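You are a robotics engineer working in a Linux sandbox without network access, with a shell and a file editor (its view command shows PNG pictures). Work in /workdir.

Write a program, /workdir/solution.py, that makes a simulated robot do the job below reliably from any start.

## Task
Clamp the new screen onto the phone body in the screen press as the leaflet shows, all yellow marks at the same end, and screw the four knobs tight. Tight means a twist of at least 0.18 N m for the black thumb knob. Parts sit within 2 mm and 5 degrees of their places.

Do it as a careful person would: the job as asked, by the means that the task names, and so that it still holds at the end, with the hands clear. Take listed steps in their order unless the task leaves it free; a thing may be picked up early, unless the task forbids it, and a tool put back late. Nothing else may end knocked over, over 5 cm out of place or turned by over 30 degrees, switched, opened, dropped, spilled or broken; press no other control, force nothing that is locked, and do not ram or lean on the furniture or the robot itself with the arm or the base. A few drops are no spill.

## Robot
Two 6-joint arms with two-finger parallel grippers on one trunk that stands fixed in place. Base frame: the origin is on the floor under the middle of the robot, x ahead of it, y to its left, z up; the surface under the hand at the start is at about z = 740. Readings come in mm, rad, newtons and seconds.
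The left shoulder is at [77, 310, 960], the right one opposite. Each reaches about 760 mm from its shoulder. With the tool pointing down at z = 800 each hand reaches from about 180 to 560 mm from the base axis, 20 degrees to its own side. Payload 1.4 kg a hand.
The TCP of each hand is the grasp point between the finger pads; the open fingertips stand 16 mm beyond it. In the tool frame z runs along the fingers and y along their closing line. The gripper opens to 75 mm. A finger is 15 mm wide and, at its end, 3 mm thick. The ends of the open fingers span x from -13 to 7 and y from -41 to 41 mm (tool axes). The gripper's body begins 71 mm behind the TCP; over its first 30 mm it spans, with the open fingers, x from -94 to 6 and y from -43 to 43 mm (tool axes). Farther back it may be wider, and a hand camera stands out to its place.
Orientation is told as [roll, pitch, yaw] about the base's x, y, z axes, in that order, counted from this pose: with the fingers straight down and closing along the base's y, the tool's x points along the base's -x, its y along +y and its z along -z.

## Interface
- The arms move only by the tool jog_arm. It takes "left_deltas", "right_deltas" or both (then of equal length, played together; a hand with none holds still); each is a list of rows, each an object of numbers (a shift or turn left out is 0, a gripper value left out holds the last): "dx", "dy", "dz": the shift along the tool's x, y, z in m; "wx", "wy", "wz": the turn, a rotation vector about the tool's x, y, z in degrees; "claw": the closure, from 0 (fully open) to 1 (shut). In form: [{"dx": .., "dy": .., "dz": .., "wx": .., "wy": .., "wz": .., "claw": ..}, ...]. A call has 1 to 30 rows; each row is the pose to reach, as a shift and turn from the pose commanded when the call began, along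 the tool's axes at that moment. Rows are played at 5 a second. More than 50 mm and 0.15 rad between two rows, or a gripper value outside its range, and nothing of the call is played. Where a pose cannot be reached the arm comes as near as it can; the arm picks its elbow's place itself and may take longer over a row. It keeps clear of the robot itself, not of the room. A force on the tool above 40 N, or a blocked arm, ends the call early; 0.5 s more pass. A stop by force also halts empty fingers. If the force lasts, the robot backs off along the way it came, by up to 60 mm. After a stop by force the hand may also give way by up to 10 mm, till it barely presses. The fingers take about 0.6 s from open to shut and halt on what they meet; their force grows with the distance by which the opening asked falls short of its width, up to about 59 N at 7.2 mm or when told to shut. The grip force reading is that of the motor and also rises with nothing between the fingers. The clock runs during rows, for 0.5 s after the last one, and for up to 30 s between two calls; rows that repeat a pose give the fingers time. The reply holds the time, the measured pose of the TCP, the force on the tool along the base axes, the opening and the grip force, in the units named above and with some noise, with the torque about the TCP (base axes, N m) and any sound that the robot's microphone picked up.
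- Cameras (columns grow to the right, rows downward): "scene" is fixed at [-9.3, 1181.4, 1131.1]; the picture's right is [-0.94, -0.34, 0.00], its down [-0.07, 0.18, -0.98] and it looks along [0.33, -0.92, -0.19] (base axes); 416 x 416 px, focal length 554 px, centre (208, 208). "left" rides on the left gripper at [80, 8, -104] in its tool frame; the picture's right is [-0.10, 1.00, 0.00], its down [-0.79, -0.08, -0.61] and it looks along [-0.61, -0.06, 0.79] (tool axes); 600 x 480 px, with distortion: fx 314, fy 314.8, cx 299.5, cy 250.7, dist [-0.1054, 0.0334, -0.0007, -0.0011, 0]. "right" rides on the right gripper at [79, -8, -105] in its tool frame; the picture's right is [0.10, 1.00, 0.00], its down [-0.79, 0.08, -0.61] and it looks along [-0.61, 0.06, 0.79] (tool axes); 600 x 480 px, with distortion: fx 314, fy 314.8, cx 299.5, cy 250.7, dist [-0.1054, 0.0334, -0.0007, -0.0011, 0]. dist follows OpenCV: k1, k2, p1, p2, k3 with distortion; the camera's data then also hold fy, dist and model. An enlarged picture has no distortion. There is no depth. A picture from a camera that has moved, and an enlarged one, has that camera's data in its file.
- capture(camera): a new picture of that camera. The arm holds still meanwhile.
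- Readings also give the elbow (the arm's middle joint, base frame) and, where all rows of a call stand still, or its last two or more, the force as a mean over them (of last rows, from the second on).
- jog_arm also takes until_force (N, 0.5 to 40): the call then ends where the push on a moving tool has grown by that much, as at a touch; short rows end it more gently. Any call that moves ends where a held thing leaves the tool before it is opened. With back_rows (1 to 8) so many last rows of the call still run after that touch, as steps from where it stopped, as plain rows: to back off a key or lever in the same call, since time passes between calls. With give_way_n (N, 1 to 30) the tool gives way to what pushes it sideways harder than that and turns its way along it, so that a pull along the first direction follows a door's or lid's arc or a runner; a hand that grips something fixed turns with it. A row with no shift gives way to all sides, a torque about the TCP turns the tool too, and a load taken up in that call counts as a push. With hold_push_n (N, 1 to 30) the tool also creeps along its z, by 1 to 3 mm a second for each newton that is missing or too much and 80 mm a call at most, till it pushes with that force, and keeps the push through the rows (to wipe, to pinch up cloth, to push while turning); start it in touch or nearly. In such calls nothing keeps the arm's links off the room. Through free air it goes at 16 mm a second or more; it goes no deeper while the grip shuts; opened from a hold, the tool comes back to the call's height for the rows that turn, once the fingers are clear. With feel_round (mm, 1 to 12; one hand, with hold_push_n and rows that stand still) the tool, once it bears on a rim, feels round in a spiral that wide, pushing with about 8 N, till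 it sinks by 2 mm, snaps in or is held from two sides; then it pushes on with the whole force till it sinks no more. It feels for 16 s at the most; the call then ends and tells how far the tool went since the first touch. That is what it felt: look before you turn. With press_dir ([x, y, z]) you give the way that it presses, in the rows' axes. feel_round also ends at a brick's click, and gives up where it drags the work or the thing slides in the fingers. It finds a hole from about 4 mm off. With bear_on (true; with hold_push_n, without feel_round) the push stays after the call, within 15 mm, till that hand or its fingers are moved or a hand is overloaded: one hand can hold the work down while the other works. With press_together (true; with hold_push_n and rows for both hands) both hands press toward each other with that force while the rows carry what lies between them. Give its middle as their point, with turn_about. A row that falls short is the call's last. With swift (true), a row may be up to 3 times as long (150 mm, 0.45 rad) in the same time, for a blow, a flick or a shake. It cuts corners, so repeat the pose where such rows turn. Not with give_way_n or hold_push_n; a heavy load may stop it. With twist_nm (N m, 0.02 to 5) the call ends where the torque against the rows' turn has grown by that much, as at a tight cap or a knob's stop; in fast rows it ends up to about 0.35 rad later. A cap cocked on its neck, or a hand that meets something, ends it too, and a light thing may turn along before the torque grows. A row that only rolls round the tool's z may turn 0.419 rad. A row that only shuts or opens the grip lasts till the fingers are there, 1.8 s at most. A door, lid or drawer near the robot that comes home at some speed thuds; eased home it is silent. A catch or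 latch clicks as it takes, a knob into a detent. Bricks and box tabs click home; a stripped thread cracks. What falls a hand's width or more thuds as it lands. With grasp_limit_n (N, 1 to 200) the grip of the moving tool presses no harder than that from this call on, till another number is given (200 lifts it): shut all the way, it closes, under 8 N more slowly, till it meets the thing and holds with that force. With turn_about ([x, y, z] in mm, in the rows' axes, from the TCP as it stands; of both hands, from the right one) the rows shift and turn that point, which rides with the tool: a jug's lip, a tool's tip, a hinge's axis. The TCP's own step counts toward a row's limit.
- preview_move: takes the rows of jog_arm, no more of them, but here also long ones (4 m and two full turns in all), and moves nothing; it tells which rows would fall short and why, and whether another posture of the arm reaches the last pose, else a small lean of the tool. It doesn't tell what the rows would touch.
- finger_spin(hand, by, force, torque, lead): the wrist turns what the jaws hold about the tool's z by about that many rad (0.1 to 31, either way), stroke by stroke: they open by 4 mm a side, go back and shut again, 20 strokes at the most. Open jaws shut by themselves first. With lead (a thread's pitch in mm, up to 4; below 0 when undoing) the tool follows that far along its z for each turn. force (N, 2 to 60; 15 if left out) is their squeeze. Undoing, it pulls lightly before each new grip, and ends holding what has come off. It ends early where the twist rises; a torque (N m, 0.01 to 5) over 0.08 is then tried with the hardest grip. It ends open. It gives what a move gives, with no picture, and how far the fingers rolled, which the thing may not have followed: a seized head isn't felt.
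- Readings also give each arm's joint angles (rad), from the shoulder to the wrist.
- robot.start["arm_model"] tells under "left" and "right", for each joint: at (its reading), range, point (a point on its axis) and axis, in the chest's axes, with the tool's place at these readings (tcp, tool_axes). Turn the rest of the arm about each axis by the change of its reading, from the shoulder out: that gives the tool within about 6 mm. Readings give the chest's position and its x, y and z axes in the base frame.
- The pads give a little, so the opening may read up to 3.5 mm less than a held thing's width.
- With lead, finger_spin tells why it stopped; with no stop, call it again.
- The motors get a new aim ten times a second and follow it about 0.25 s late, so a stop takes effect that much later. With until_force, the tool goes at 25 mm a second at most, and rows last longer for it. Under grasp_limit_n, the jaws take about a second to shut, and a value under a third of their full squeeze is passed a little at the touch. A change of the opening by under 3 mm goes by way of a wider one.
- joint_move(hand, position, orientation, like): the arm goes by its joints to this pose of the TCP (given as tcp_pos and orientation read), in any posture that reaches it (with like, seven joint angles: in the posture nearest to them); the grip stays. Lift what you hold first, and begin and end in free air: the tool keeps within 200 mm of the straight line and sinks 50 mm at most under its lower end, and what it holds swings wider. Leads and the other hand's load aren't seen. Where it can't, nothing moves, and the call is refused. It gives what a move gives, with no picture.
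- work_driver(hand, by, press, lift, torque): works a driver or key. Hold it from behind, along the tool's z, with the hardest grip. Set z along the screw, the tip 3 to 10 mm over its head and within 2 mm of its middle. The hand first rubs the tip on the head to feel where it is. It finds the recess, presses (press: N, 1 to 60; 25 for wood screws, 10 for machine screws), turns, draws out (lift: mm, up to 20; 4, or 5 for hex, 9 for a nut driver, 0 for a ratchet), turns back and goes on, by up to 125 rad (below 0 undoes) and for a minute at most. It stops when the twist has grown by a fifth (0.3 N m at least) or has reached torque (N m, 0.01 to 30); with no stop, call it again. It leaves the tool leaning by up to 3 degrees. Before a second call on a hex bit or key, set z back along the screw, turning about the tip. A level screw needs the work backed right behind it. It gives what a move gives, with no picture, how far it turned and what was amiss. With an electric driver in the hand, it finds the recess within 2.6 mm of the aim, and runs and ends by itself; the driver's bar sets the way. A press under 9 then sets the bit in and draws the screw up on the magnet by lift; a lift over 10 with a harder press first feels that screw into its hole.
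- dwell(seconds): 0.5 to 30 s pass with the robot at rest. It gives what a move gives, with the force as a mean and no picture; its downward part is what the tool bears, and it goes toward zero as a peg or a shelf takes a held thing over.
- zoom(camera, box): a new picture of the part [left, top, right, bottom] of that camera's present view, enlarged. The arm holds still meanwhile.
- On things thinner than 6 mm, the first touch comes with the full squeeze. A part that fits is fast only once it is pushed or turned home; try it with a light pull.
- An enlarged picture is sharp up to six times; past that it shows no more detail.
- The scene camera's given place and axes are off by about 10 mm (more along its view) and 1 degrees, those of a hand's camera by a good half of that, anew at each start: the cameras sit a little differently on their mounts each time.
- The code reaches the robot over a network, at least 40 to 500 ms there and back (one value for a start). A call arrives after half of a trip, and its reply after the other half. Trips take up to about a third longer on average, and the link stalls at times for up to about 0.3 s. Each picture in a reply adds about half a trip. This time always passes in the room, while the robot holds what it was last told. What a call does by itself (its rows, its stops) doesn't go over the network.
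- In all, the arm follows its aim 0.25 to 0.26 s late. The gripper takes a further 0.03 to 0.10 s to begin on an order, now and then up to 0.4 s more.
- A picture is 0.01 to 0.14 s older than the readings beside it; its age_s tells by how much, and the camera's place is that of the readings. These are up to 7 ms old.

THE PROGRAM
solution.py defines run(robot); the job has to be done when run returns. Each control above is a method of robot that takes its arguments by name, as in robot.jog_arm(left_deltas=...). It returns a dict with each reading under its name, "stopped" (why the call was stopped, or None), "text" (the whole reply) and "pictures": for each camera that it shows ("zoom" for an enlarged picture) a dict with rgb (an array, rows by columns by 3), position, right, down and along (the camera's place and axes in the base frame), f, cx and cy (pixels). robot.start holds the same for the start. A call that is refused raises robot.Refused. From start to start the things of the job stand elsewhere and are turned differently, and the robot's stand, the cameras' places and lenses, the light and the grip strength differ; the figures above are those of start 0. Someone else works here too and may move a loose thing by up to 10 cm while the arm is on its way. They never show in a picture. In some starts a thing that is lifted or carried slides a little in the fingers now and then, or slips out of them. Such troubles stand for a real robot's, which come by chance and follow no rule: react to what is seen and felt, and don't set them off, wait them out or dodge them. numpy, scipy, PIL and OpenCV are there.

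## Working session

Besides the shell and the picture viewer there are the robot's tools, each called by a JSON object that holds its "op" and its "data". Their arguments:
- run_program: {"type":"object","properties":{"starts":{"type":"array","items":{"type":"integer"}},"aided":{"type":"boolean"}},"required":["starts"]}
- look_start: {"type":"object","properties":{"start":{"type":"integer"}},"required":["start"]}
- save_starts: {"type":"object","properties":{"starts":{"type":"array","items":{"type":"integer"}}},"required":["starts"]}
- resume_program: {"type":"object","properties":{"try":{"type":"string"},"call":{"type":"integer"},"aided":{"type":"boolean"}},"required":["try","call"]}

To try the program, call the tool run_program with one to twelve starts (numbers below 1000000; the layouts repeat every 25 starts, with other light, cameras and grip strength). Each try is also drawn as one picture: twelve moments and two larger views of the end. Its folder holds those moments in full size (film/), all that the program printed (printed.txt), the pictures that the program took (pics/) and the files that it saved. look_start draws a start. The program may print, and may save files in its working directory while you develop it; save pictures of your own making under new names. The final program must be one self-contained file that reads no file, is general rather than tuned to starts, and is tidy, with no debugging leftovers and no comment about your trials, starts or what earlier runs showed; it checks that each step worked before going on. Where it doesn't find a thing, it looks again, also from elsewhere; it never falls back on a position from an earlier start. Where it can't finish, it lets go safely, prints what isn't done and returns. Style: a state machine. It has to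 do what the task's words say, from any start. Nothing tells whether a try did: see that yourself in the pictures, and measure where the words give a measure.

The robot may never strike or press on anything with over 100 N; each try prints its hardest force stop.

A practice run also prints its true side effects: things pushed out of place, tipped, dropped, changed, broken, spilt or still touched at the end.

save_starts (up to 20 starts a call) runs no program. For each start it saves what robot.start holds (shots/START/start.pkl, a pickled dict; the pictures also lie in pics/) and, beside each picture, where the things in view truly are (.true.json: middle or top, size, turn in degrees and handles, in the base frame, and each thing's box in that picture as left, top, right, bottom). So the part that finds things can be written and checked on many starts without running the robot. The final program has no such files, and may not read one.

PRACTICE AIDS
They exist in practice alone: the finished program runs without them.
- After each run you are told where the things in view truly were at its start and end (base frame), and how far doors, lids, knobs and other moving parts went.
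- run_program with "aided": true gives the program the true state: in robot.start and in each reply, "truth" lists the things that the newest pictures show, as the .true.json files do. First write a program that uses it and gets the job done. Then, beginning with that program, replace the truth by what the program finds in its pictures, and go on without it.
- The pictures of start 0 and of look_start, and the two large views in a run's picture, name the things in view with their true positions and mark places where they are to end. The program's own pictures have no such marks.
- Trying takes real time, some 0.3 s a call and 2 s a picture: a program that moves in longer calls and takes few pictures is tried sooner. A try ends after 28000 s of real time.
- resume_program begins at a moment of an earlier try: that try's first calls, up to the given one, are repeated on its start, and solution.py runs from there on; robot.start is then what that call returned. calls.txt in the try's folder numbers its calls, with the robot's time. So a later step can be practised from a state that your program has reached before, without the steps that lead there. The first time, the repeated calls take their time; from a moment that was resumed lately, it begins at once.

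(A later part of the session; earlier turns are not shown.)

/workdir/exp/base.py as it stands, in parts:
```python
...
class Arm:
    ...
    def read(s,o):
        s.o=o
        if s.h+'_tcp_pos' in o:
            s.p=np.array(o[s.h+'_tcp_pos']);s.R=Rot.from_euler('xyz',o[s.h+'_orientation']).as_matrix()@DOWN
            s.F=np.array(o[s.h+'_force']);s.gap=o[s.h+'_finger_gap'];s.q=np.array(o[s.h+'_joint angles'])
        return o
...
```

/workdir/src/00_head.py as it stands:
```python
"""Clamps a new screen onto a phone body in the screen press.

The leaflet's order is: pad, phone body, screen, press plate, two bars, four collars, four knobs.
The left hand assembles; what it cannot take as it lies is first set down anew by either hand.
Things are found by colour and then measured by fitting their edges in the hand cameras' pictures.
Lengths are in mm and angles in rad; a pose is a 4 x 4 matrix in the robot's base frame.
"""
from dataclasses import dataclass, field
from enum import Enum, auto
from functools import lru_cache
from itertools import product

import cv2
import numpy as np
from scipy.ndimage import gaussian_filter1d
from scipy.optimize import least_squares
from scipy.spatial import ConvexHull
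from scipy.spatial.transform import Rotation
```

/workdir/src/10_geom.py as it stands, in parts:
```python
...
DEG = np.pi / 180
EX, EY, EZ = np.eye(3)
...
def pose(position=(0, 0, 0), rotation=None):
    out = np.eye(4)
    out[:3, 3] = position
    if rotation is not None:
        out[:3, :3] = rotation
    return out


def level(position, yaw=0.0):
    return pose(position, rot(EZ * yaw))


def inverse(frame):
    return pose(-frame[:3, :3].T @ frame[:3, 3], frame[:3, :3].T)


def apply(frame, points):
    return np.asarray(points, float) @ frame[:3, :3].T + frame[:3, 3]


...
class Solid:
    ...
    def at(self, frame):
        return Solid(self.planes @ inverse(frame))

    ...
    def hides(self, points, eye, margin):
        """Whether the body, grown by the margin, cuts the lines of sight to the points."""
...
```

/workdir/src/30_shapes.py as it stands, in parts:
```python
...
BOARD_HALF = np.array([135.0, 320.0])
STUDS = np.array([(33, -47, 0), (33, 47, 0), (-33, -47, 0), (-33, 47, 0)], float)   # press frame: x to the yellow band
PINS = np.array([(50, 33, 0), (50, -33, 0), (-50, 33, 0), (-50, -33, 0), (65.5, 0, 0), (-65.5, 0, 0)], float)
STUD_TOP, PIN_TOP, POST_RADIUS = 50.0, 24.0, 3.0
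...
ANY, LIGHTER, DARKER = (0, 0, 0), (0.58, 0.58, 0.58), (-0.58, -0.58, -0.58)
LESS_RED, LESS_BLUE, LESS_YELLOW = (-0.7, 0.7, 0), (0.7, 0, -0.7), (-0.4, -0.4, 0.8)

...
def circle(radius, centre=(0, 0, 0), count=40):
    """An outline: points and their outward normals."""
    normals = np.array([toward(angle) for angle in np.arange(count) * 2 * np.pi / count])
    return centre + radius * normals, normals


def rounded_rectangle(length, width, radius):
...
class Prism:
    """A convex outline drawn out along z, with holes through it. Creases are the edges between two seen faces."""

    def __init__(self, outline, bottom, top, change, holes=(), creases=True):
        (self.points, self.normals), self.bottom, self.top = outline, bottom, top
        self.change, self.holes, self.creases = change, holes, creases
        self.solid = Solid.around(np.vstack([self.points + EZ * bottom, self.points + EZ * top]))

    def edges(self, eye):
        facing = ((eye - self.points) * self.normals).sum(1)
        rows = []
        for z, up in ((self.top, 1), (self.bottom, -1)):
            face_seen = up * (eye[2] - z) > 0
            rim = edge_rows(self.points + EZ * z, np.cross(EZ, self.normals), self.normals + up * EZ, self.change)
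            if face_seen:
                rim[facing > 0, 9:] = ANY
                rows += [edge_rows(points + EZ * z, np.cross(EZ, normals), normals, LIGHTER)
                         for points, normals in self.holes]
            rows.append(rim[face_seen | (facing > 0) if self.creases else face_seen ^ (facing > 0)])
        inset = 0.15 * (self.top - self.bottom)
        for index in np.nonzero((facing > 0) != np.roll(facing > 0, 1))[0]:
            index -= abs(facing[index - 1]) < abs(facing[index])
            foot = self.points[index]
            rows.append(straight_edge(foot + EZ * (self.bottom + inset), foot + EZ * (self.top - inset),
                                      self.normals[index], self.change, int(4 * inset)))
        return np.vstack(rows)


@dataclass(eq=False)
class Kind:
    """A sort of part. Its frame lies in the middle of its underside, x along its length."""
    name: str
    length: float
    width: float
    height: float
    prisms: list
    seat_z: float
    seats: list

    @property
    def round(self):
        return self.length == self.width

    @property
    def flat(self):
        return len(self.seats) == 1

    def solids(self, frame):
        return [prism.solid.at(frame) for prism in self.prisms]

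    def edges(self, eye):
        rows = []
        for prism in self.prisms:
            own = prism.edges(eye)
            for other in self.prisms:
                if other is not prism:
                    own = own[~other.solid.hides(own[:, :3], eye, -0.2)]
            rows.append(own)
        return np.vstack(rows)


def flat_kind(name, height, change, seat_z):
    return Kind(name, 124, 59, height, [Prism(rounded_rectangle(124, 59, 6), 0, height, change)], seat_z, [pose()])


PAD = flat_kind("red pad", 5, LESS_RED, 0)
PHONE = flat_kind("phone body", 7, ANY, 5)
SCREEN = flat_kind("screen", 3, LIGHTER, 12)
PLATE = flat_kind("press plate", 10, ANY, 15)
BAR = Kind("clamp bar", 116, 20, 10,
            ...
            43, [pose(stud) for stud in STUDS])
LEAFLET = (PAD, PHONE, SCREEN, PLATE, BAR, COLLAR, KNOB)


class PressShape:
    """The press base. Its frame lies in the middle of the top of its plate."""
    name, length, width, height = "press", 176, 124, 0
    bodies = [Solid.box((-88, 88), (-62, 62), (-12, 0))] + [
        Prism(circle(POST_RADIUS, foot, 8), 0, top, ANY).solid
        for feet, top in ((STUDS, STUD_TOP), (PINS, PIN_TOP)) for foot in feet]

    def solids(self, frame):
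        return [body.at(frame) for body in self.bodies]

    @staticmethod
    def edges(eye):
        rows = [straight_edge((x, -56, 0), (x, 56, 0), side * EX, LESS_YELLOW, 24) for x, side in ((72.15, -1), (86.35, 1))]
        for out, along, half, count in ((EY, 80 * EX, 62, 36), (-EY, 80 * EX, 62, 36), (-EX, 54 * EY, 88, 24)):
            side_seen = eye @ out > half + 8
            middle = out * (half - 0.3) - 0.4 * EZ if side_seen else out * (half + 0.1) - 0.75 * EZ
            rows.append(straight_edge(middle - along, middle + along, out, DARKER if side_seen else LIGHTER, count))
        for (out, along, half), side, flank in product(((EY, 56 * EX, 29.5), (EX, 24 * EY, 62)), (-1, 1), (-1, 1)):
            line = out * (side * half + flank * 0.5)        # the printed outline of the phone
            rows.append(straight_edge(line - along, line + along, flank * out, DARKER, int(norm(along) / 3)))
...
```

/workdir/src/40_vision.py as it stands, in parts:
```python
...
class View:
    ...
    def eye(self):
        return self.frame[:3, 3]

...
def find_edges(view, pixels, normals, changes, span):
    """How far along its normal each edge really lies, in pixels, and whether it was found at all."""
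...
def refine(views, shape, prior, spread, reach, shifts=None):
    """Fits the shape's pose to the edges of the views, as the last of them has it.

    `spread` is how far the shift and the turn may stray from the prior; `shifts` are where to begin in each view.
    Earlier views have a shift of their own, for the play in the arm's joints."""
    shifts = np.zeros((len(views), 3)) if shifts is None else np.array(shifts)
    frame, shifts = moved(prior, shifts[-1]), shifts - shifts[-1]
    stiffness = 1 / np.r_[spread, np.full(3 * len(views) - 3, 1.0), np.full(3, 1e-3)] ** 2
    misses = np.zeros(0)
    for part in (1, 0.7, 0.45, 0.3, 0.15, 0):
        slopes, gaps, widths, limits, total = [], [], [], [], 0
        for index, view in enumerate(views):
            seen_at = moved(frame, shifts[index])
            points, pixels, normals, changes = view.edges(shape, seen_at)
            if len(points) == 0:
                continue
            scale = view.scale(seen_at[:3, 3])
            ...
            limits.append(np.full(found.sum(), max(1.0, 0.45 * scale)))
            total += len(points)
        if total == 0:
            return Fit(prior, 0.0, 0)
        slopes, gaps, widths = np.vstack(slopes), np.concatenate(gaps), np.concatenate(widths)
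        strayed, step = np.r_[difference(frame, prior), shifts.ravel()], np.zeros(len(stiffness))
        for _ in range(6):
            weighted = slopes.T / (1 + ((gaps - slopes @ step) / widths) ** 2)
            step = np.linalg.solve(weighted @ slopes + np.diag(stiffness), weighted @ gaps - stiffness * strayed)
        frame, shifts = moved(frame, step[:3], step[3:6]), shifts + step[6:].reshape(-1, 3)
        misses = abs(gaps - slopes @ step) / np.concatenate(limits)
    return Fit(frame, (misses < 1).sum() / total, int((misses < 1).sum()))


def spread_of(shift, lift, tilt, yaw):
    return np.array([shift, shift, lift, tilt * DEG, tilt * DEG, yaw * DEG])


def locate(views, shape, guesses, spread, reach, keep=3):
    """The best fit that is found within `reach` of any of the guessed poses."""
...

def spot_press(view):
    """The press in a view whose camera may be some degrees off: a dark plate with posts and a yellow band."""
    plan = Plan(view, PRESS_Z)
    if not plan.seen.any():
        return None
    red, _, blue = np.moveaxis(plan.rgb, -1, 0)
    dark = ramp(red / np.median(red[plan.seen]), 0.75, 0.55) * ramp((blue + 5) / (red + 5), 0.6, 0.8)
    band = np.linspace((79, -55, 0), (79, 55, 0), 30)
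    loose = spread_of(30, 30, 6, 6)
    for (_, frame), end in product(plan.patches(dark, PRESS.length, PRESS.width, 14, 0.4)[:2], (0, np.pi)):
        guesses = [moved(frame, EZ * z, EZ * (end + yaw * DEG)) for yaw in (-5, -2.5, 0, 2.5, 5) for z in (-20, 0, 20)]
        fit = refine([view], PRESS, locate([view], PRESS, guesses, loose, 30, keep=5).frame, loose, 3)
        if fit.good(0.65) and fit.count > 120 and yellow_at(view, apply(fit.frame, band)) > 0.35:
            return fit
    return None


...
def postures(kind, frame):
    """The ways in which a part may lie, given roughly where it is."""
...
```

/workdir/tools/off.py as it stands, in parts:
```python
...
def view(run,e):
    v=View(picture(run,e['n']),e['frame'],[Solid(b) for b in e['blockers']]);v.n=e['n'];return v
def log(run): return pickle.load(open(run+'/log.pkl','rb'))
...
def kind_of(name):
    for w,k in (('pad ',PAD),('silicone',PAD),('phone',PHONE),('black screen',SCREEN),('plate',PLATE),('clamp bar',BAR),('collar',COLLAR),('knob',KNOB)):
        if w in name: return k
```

View /tmp/m.png

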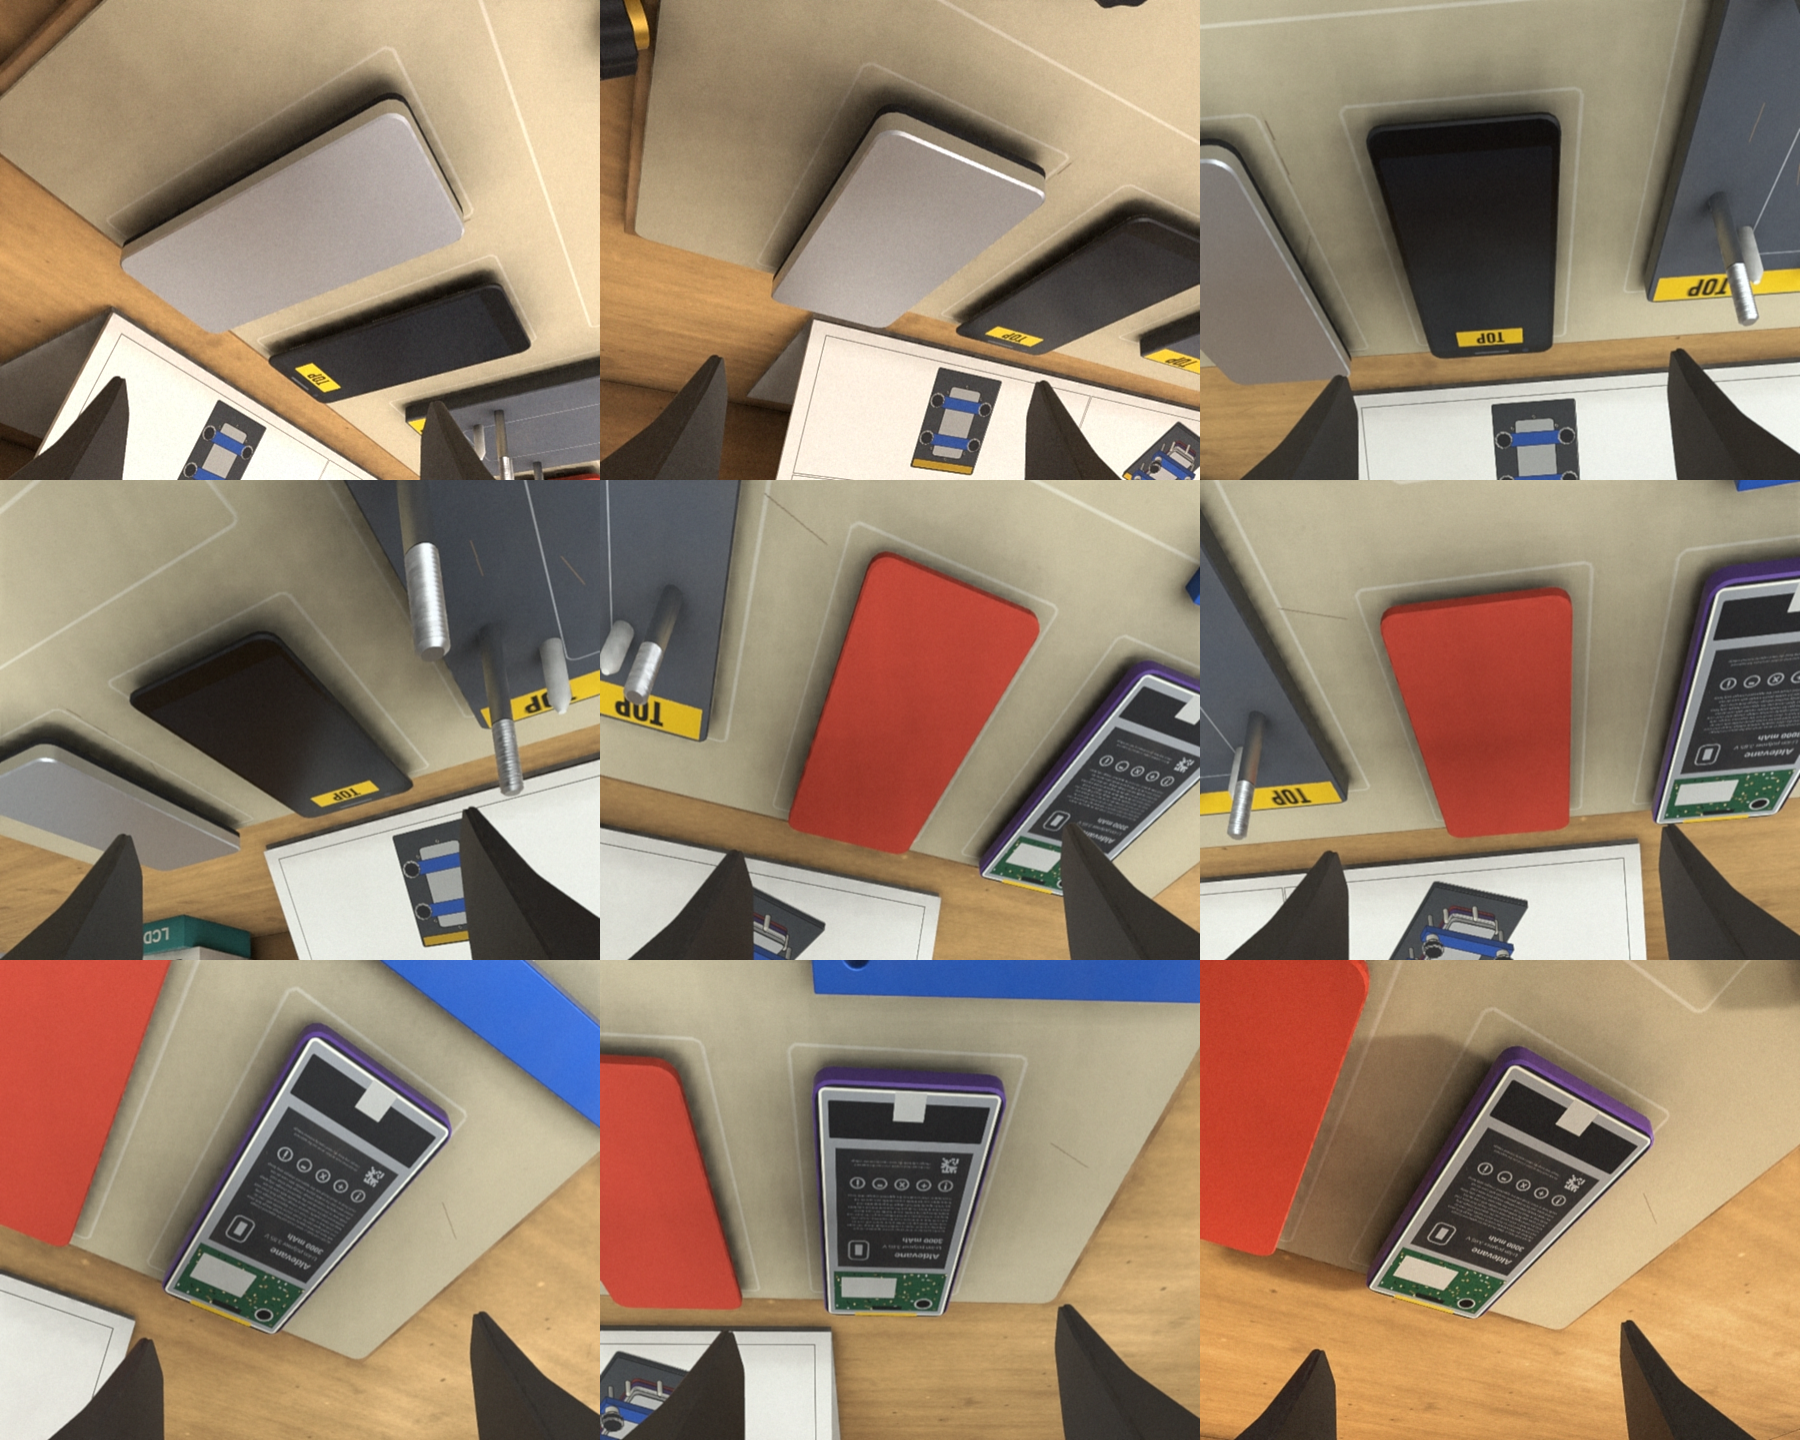

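```bash
cd /workdir && python3 - <<'E'
import re
s=open('src/30_shapes.py').read()
s=s.replace('''    """A convex outline drawn out along z, with holes through it. Creases are the edges between two seen faces."""

    def __init__(self, outline, bottom, top, change, holes=(), creases=True):''','''    """A convex outline drawn out along z. Marks are outlines on its faces, creases the edges between seen faces."""

    def __init__(self, outline, bottom, top, change, marks=(), creases=True):''')
s=s.replace("self.change, self.holes, self.creases = change, holes, creases","self.change, self.marks, self.creases = change, marks, creases")
s=s.replace('''normals, LIGHTER)
                         for points, normals in self.holes]''','''normals, change)
                         for (points, normals), change in self.marks]''')
a=s.index('def flat_kind'); b=s.index('LEAFLET =')
s=s[:a]+'''def flat_kind(name, seat_z, *prisms):
    return Kind(name, 124, 59, prisms[0].top, list(prisms), seat_z, [pose()])


PHONE_OUTLINE = rounded_rectangle(124, 59, 6)
PAD = flat_kind("red pad", 0, Prism(PHONE_OUTLINE, 0, 5, LESS_RED))
PHONE = flat_kind("phone body", 5,
                  Prism(PHONE_OUTLINE, 0, 7, LESS_PURPLE, [(rounded_rectangle(121, 56, 3), DARKER)], creases=False))
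SCREEN = flat_kind("screen", 12, Prism(PHONE_OUTLINE, 0, 3, LIGHTER, creases=False))
PLATE = flat_kind("press plate", 15, Prism(PHONE_OUTLINE, 3, 10, ANY), Prism(PHONE_OUTLINE, 0, 3, LIGHTER, creases=False))
BAR = Kind("clamp bar", 116, 20, 10,
           [Prism(rounded_rectangle(116, 20, 1), 0, 10, LESS_BLUE, [(circle(3.6, (x, 0, 0), 16), LIGHTER) for x in (-47, 47)])],
           25, [level((x, 0, 0), np.pi / 2) for x in (33, -33)])
COLLAR = Kind("collar", 16, 16, 8, [Prism(circle(8), 0, 8, ANY, [(circle(3.35, count=16), LIGHTER)])],
              35, [pose(stud) for stud in STUDS])
KNOB = Kind("knob", 26, 26, 15,
            [Prism(circle(12.6, count=56), 6, 14, LIGHTER, creases=False), Prism(circle(7.5), 0, 5, LESS_YELLOW)],
            43, [pose(stud) for stud in STUDS])
'''+s[b:]
s=s.replace("LESS_RED, LESS_BLUE, LESS_YELLOW = (-0.7, 0.7, 0), (0.7, 0, -0.7), (-0.4, -0.4, 0.8)","LESS_RED, LESS_BLUE, LESS_PURPLE, LESS_YELLOW = (-0.7, 0.7, 0), (0.7, 0, -0.7), (0, 0.8, -0.6), (-0.4, -0.4, 0.8)")
open('src/30_shapes.py','w').write(s)
E
cat > /tmp/t8.py <<'E'
exec(open('/workdir/tools/off.py').read())
TR={14:(538,150),11:(538,150),20:(588,150),9:(538,100)}
D={}
for s,xy in TR.items():
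    run=f'runs/011_start{s}';L=log(run);press=[e for e in L if e['kind']=='calib'][0]['press'];W=press@inverse(pose((*xy,760)));G={}
    for e in L:
        if e.get('tag')=='close':G.setdefault(tuple(e['thing']['centre']),[]).append(e)
    for c,es in G.items():
        t=es[0]['thing'];k=kind_of(t['name'])
        if k and k.flat: D.setdefault(k.name,[]).append(([view(run,e) for e in es],W,np.array(c),t))
def test(name,k,label):
    out=[];sh=[];rs=[]
    for vs,W,c,t in D[name]:
        g=W@level(c-EZ*k.height/2+[4,-4,0],(t['yaw']+92)*DEG)
        f=locate(vs,k,postures(k,g),spread_of(8,6,2,8),14,keep=2);out.append(apply(inverse(W)@f.frame,EZ*k.height/2)-c);sh.append(f.share)
        p,px,n,ch=vs[-1].edges(k,f.frame);gp,fo=find_edges(vs[-1],px,n,ch,3);rs.append(np.mean(np.minimum(abs(gp[fo]),2)))
    print(label,np.mean(out,0),np.std(out,0),np.array(sh),'%.2f'%np.mean(rs))
for r in (4,5,6,7): test('red pad',flat_kind('',0,Prism(rounded_rectangle(124,59,r),0,5,LESS_RED)),('pad',r))
for ins in (1,1.3,1.6,2):
  for z0,z1 in((0,7),(0.6,7)): test('phone body',flat_kind('',0,Prism(PHONE_OUTLINE,z0,z1,LESS_PURPLE,[(rounded_rectangle(124-2*ins,59-2*ins,3),DARKER)],creases=False)),('ph',ins,z0))
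for r in (6,7): test('screen',flat_kind('',0,Prism(rounded_rectangle(124,59,r),0,3,LIGHTER,creases=False)),('sc',r))
for z in (2,3,4):
  for ins in (0,1): test('press plate',flat_kind('',0,Prism(PHONE_OUTLINE,z,9.6,ANY),Prism(rounded_rectangle(124-2*ins,59-2*ins,6),0,z,LIGHTER,creases=False)),('pl',z,ins))
E
python3 /tmp/t8.py
```

```text
('pad', 4) [1.6  2.96 0.63] [1.06 0.63 0.31] [0.75 0.77 0.87 0.8 ] 0.53
('pad', 5) [1.47 2.97 0.73] [1.05 0.63 0.35] [0.84 0.84 0.92 0.87] 0.45
('pad', 6) [0.8  2.97 0.86] [1.08 0.63 0.35] [0.83 0.84 0.9  0.84] 0.43
('pad', 7) [0.64 2.99 1.  ] [1.09 0.64 0.36] [0.83 0.84 0.91 0.85] 0.42
('ph', 1, 0) [ 2.44  4.76 -0.56] [1.32 0.61 0.37] [0.62 0.61 0.66 0.61] 0.85
('ph', 1, 0.6) [ 2.11  4.74 -0.64] [1.33 0.6  0.4 ] [0.68 0.61 0.64 0.67] 0.88
('ph', 1.3, 0) [1.63 4.48 0.24] [1.31 0.62 0.39] [0.74 0.71 0.77 0.76] 0.62
('ph', 1.3, 0.6) [1.31 4.49 0.17] [1.31 0.61 0.36] [0.69 0.66 0.71 0.72] 0.75
('ph', 1.6, 0) [0.83 4.3  0.9 ] [1.23 0.65 0.41] [0.89 0.9  0.86 0.87] 0.33
('ph', 1.6, 0.6) [0.44 4.29 1.07] [1.21 0.66 0.43] [0.9  0.9  0.88 0.87] 0.40
('ph', 2, 0) [-0.33  4.19  1.78] [1.2  0.66 0.4 ] [0.83 0.87 0.8  0.82] 0.39
('ph', 2, 0.6) [-0.46  4.19  1.82] [1.21 0.66 0.38] [0.89 0.91 0.88 0.87] 0.24
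('sc', 6) [ 3.53 -0.59  1.37] [2.38 1.91 2.76] [0.95 0.91 1.   0.9 ] 0.41
('sc', 7) [ 3.42 -0.59  1.44] [1.3  1.82 2.71] [0.82 0.93 0.92 0.85] 0.39
('pl', 2, 0) [-1.33 -0.13 -2.31] [3.29 1.09 0.99] [0.81 0.68 0.69 0.74] 0.81
('pl', 2, 1) [-0.61 -0.23 -2.04] [1.4  0.99 0.75] [0.68 0.8  0.77 0.77] 0.69
('pl', 3, 0) [-1.09 -0.31 -2.23] [3.16 1.06 0.99] [0.78 0.84 0.69 0.81] 0.72
('pl', 3, 1) [-1.36 -0.43 -2.  ] [2.09 0.86 1.07] [0.66 0.68 0.57 0.74] 0.87
('pl', 4, 0) [-1.08 -0.73 -1.57] [1.58 1.19 0.73] [0.8  0.82 0.88 0.84] 0.63
('pl', 4, 1) [-1.58 -0.98 -1.21] [1.56 1.17 0.92] [0.83 0.8  0.85 0.78] 0.55
```

```bash
cd /workdir && python3 - <<'E'
s=open('src/30_shapes.py').read()
s=s.replace("Prism(PHONE_OUTLINE, 0, 7, LESS_PURPLE, [(rounded_rectangle(121, 56, 3), DARKER)], creases=False))","Prism(PHONE_OUTLINE, 0.6, 7, LESS_PURPLE, [(rounded_rectangle(120, 55, 3), DARKER)], creases=False))")
s=s.replace('''PLATE = flat_kind("press plate", 15, Prism(PHONE_OUTLINE, 3, 10, ANY), Prism(PHONE_OUTLINE, 0, 3, LIGHTER, creases=False))''',
'''PLATE = flat_kind("press plate", 15, Prism(PHONE_OUTLINE, 4, 9.6, ANY),
                  Prism(rounded_rectangle(122, 57, 6), 0, 4, LIGHTER, creases=False))''')
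s=s.replace("Kind(name, 124, 59, prisms[0].top, list(prisms), seat_z, [pose()])","Kind(name, 124, 59, round(prisms[0].top), list(prisms), seat_z, [pose()])")
s=s.replace('''    def solids(self, frame):
        return [prism.solid.at(frame) for prism in self.prisms]
''','''    @property
    def middle(self):
        """The middle of what the fingers take it by."""
        return EZ * (self.prisms[0].bottom + self.prisms[0].top) / 2

    @property
    def entry_z(self):
        """The height in the press at which it meets the pins or studs that guide it."""
        return PIN_TOP - 2 if self.flat else STUD_TOP

    @property
    def rims(self):
        return np.vstack([prism.points + EZ * z for prism in self.prisms for z in (prism.bottom, prism.top)])

    def solids(self, frame):
        return [prism.solid.at(frame) for prism in self.prisms]
''')
a=s.index('class PressShape'); b=s.index('    @staticmethod\n    def edges(eye)')
s=s[:a]+'''@dataclass(eq=False)
class Part:
    kind: Kind
    frame: np.ndarray
    score: float = 1.0      # how sure it is that the part is there

    @property
    def middle(self):
        return apply(self.frame, self.kind.middle)

    @property
    def rims(self):
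        return apply(self.frame, self.kind.rims)


class PressShape:
    """The press base and the parts seated on it. Its frame lies in the middle of the top of its plate."""
    length, width, height = 176, 124, 0
    rims = np.vstack([rounded_rectangle(length, width, 3)[0]] + [
        foot + EZ * z for feet, top in ((STUDS, STUD_TOP), (PINS, PIN_TOP)) for foot in feet for z in np.arange(top, 0, -4)])

    def __init__(self):
        self.seated = []

'''+s[b:].replace("    @staticmethod\n    def edges(eye):","    def edges(self, eye):")
s=s.replace('''        return np.vstack(rows)


PRESS = PressShape()


def ground_z(press, points):
    """The height of the table, or of the board that the press stands on, under the points."""
    on_board = np.all(abs(apply(inverse(press), points)[..., :2]) < BOARD_HALF, -1)''','''        rows = np.vstack(rows)
        for part in self.seated:
            for solid in part.kind.solids(part.frame):
                rows = rows[~solid.hides(rows[:, :3], eye, 0.8)]
        return rows


def ground_z(board, points, margin=0.0):
    """The height of the table, or of the board that the press stands on, under the points."""
    on_board = np.all(abs(apply(inverse(board), points)[..., :2]) < BOARD_HALF + margin, -1)''')
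open('src/30_shapes.py','w').write(s)

s=open('src/40_vision.py').read()
s=s.replace('''    stiffness = 1 / np.r_[spread, np.full(3 * len(views) - 3, 1.0), np.full(3, 1e-3)] ** 2
''','''    stiffness = block_diag(np.linalg.inv(spread @ spread.T), np.eye(3 * len(views) - 3), 1e6 * np.eye(3))
''')
s=s.replace("np.linalg.solve(weighted @ slopes + np.diag(stiffness), weighted @ gaps - stiffness * strayed)","np.linalg.solve(weighted @ slopes + stiffness, weighted @ gaps - stiffness @ strayed)")
s=s.replace('''    return np.array([shift, shift, lift, tilt * DEG, tilt * DEG, yaw * DEG])
''','''    return np.diag([shift, shift, lift, tilt * DEG, tilt * DEG, yaw * DEG])
''')
s=s.replace('def spot_press(view):','def spot_press(view, shape):').replace('PRESS.length, PRESS.width','shape.length, shape.width').replace("refine([view], PRESS, locate([view], PRESS,","refine([view], shape, locate([view], shape,")
open('src/40_vision.py','w').write(s)
s=open('src/00_head.py').read()
s=s.replace("from scipy.ndimage","from scipy.linalg import block_diag\nfrom scipy.ndimage")
open('src/00_head.py','w').write(s)
E
grep -h -o "[^.]*out of reach[^.]*\." runs/011_start2/calls.txt | head -3; python3 - <<'E'
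import pickle
L=pickle.load(open('/workdir/runs/011_start2/log.pkl','rb'))
for e in L:
    if e['kind']=='call' and 'reach' in e['o'].get('text',''):
        print(e['n'],e['o']['text'][:400], list(e['o'].keys())[-8:]);break
E
cat /tmp/t4.py
```

```text
79 t: 115.6
left_tcp_pos: [299.5, 415.7, 955.6]
left_orientation: [-0.021, -0.032, 0.024]
left_force: [0.3, -1.2, 0.2]
left_torque: [0.02, 0.03, 0.02]
left_finger_gap: 75.0
left_grip_force: 0.0
left_joint angles: [-0.408, 0.117, 0.0, 1.794, 1.21, 1.539, -0.384]
left_elbow: [105.9, 320.0, 1221.9]
right_tcp_pos: [262.3, -264.6, 861.9]
right_orientation: [0.0, -0.405, 0.199]
right_force: [1.5, 1.7, 0.8] ['right_grip_force', 'right_joint angles', 'right_elbow', 'right hand out of reach, approached as far as the arm can', "right joints allow a turn about the tool's z of", 'chest position', 'chest axes', 'truth']
exec(open('/workdir/tools/off.py').read())
TR={14:(538,150),11:(538,150),20:(588,150),2:(538,100),9:(538,100)}
for s,xy in TR.items():
    run=f'runs/011_start{s}';L=log(run);press=[e for e in L if e['kind']=='calib'][0]['press'];T=[t for t in [e for e in L if e['kind']=='things'][0]['things'] if kind_of(t['name'])]
    W=press@inverse(pose((*xy,760)));hits={i:[] for i in range(len(T))};false=[]
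    for side in('left','right'):
        vs=[view(run,e) for e in L if e.get('tag')=='survey' and e['side']==side];b=board_colour(vs,press);t0=time.time()
        for v in vs:
            for k,sc,f in spot_parts(v,press,b):
                m=[i for i,t in enumerate(T) if kind_of(t['name']) is k and norm((apply(W,t['centre'])-f[:3,3])[:2])<20]
                if m: hits[m[0]].append('%d/%d'%(sc*10,norm((apply(W,T[m[0]]['centre'])-f[:3,3])[:2])))
                else: false.append((k.name[:6],int(sc*100),*apply(inverse(press),f[:3,3])[:2].round().astype(int).tolist()))
    print(s,len(vs),b,'%.1fs'%(time.time()-t0),' | '.join(kind_of(t['name']).name[:5]+('*' if t['tilt']>20 else '')+' '+' '.join(hits[i]) for i,t in enumerate(T)));print('   false',false)
```

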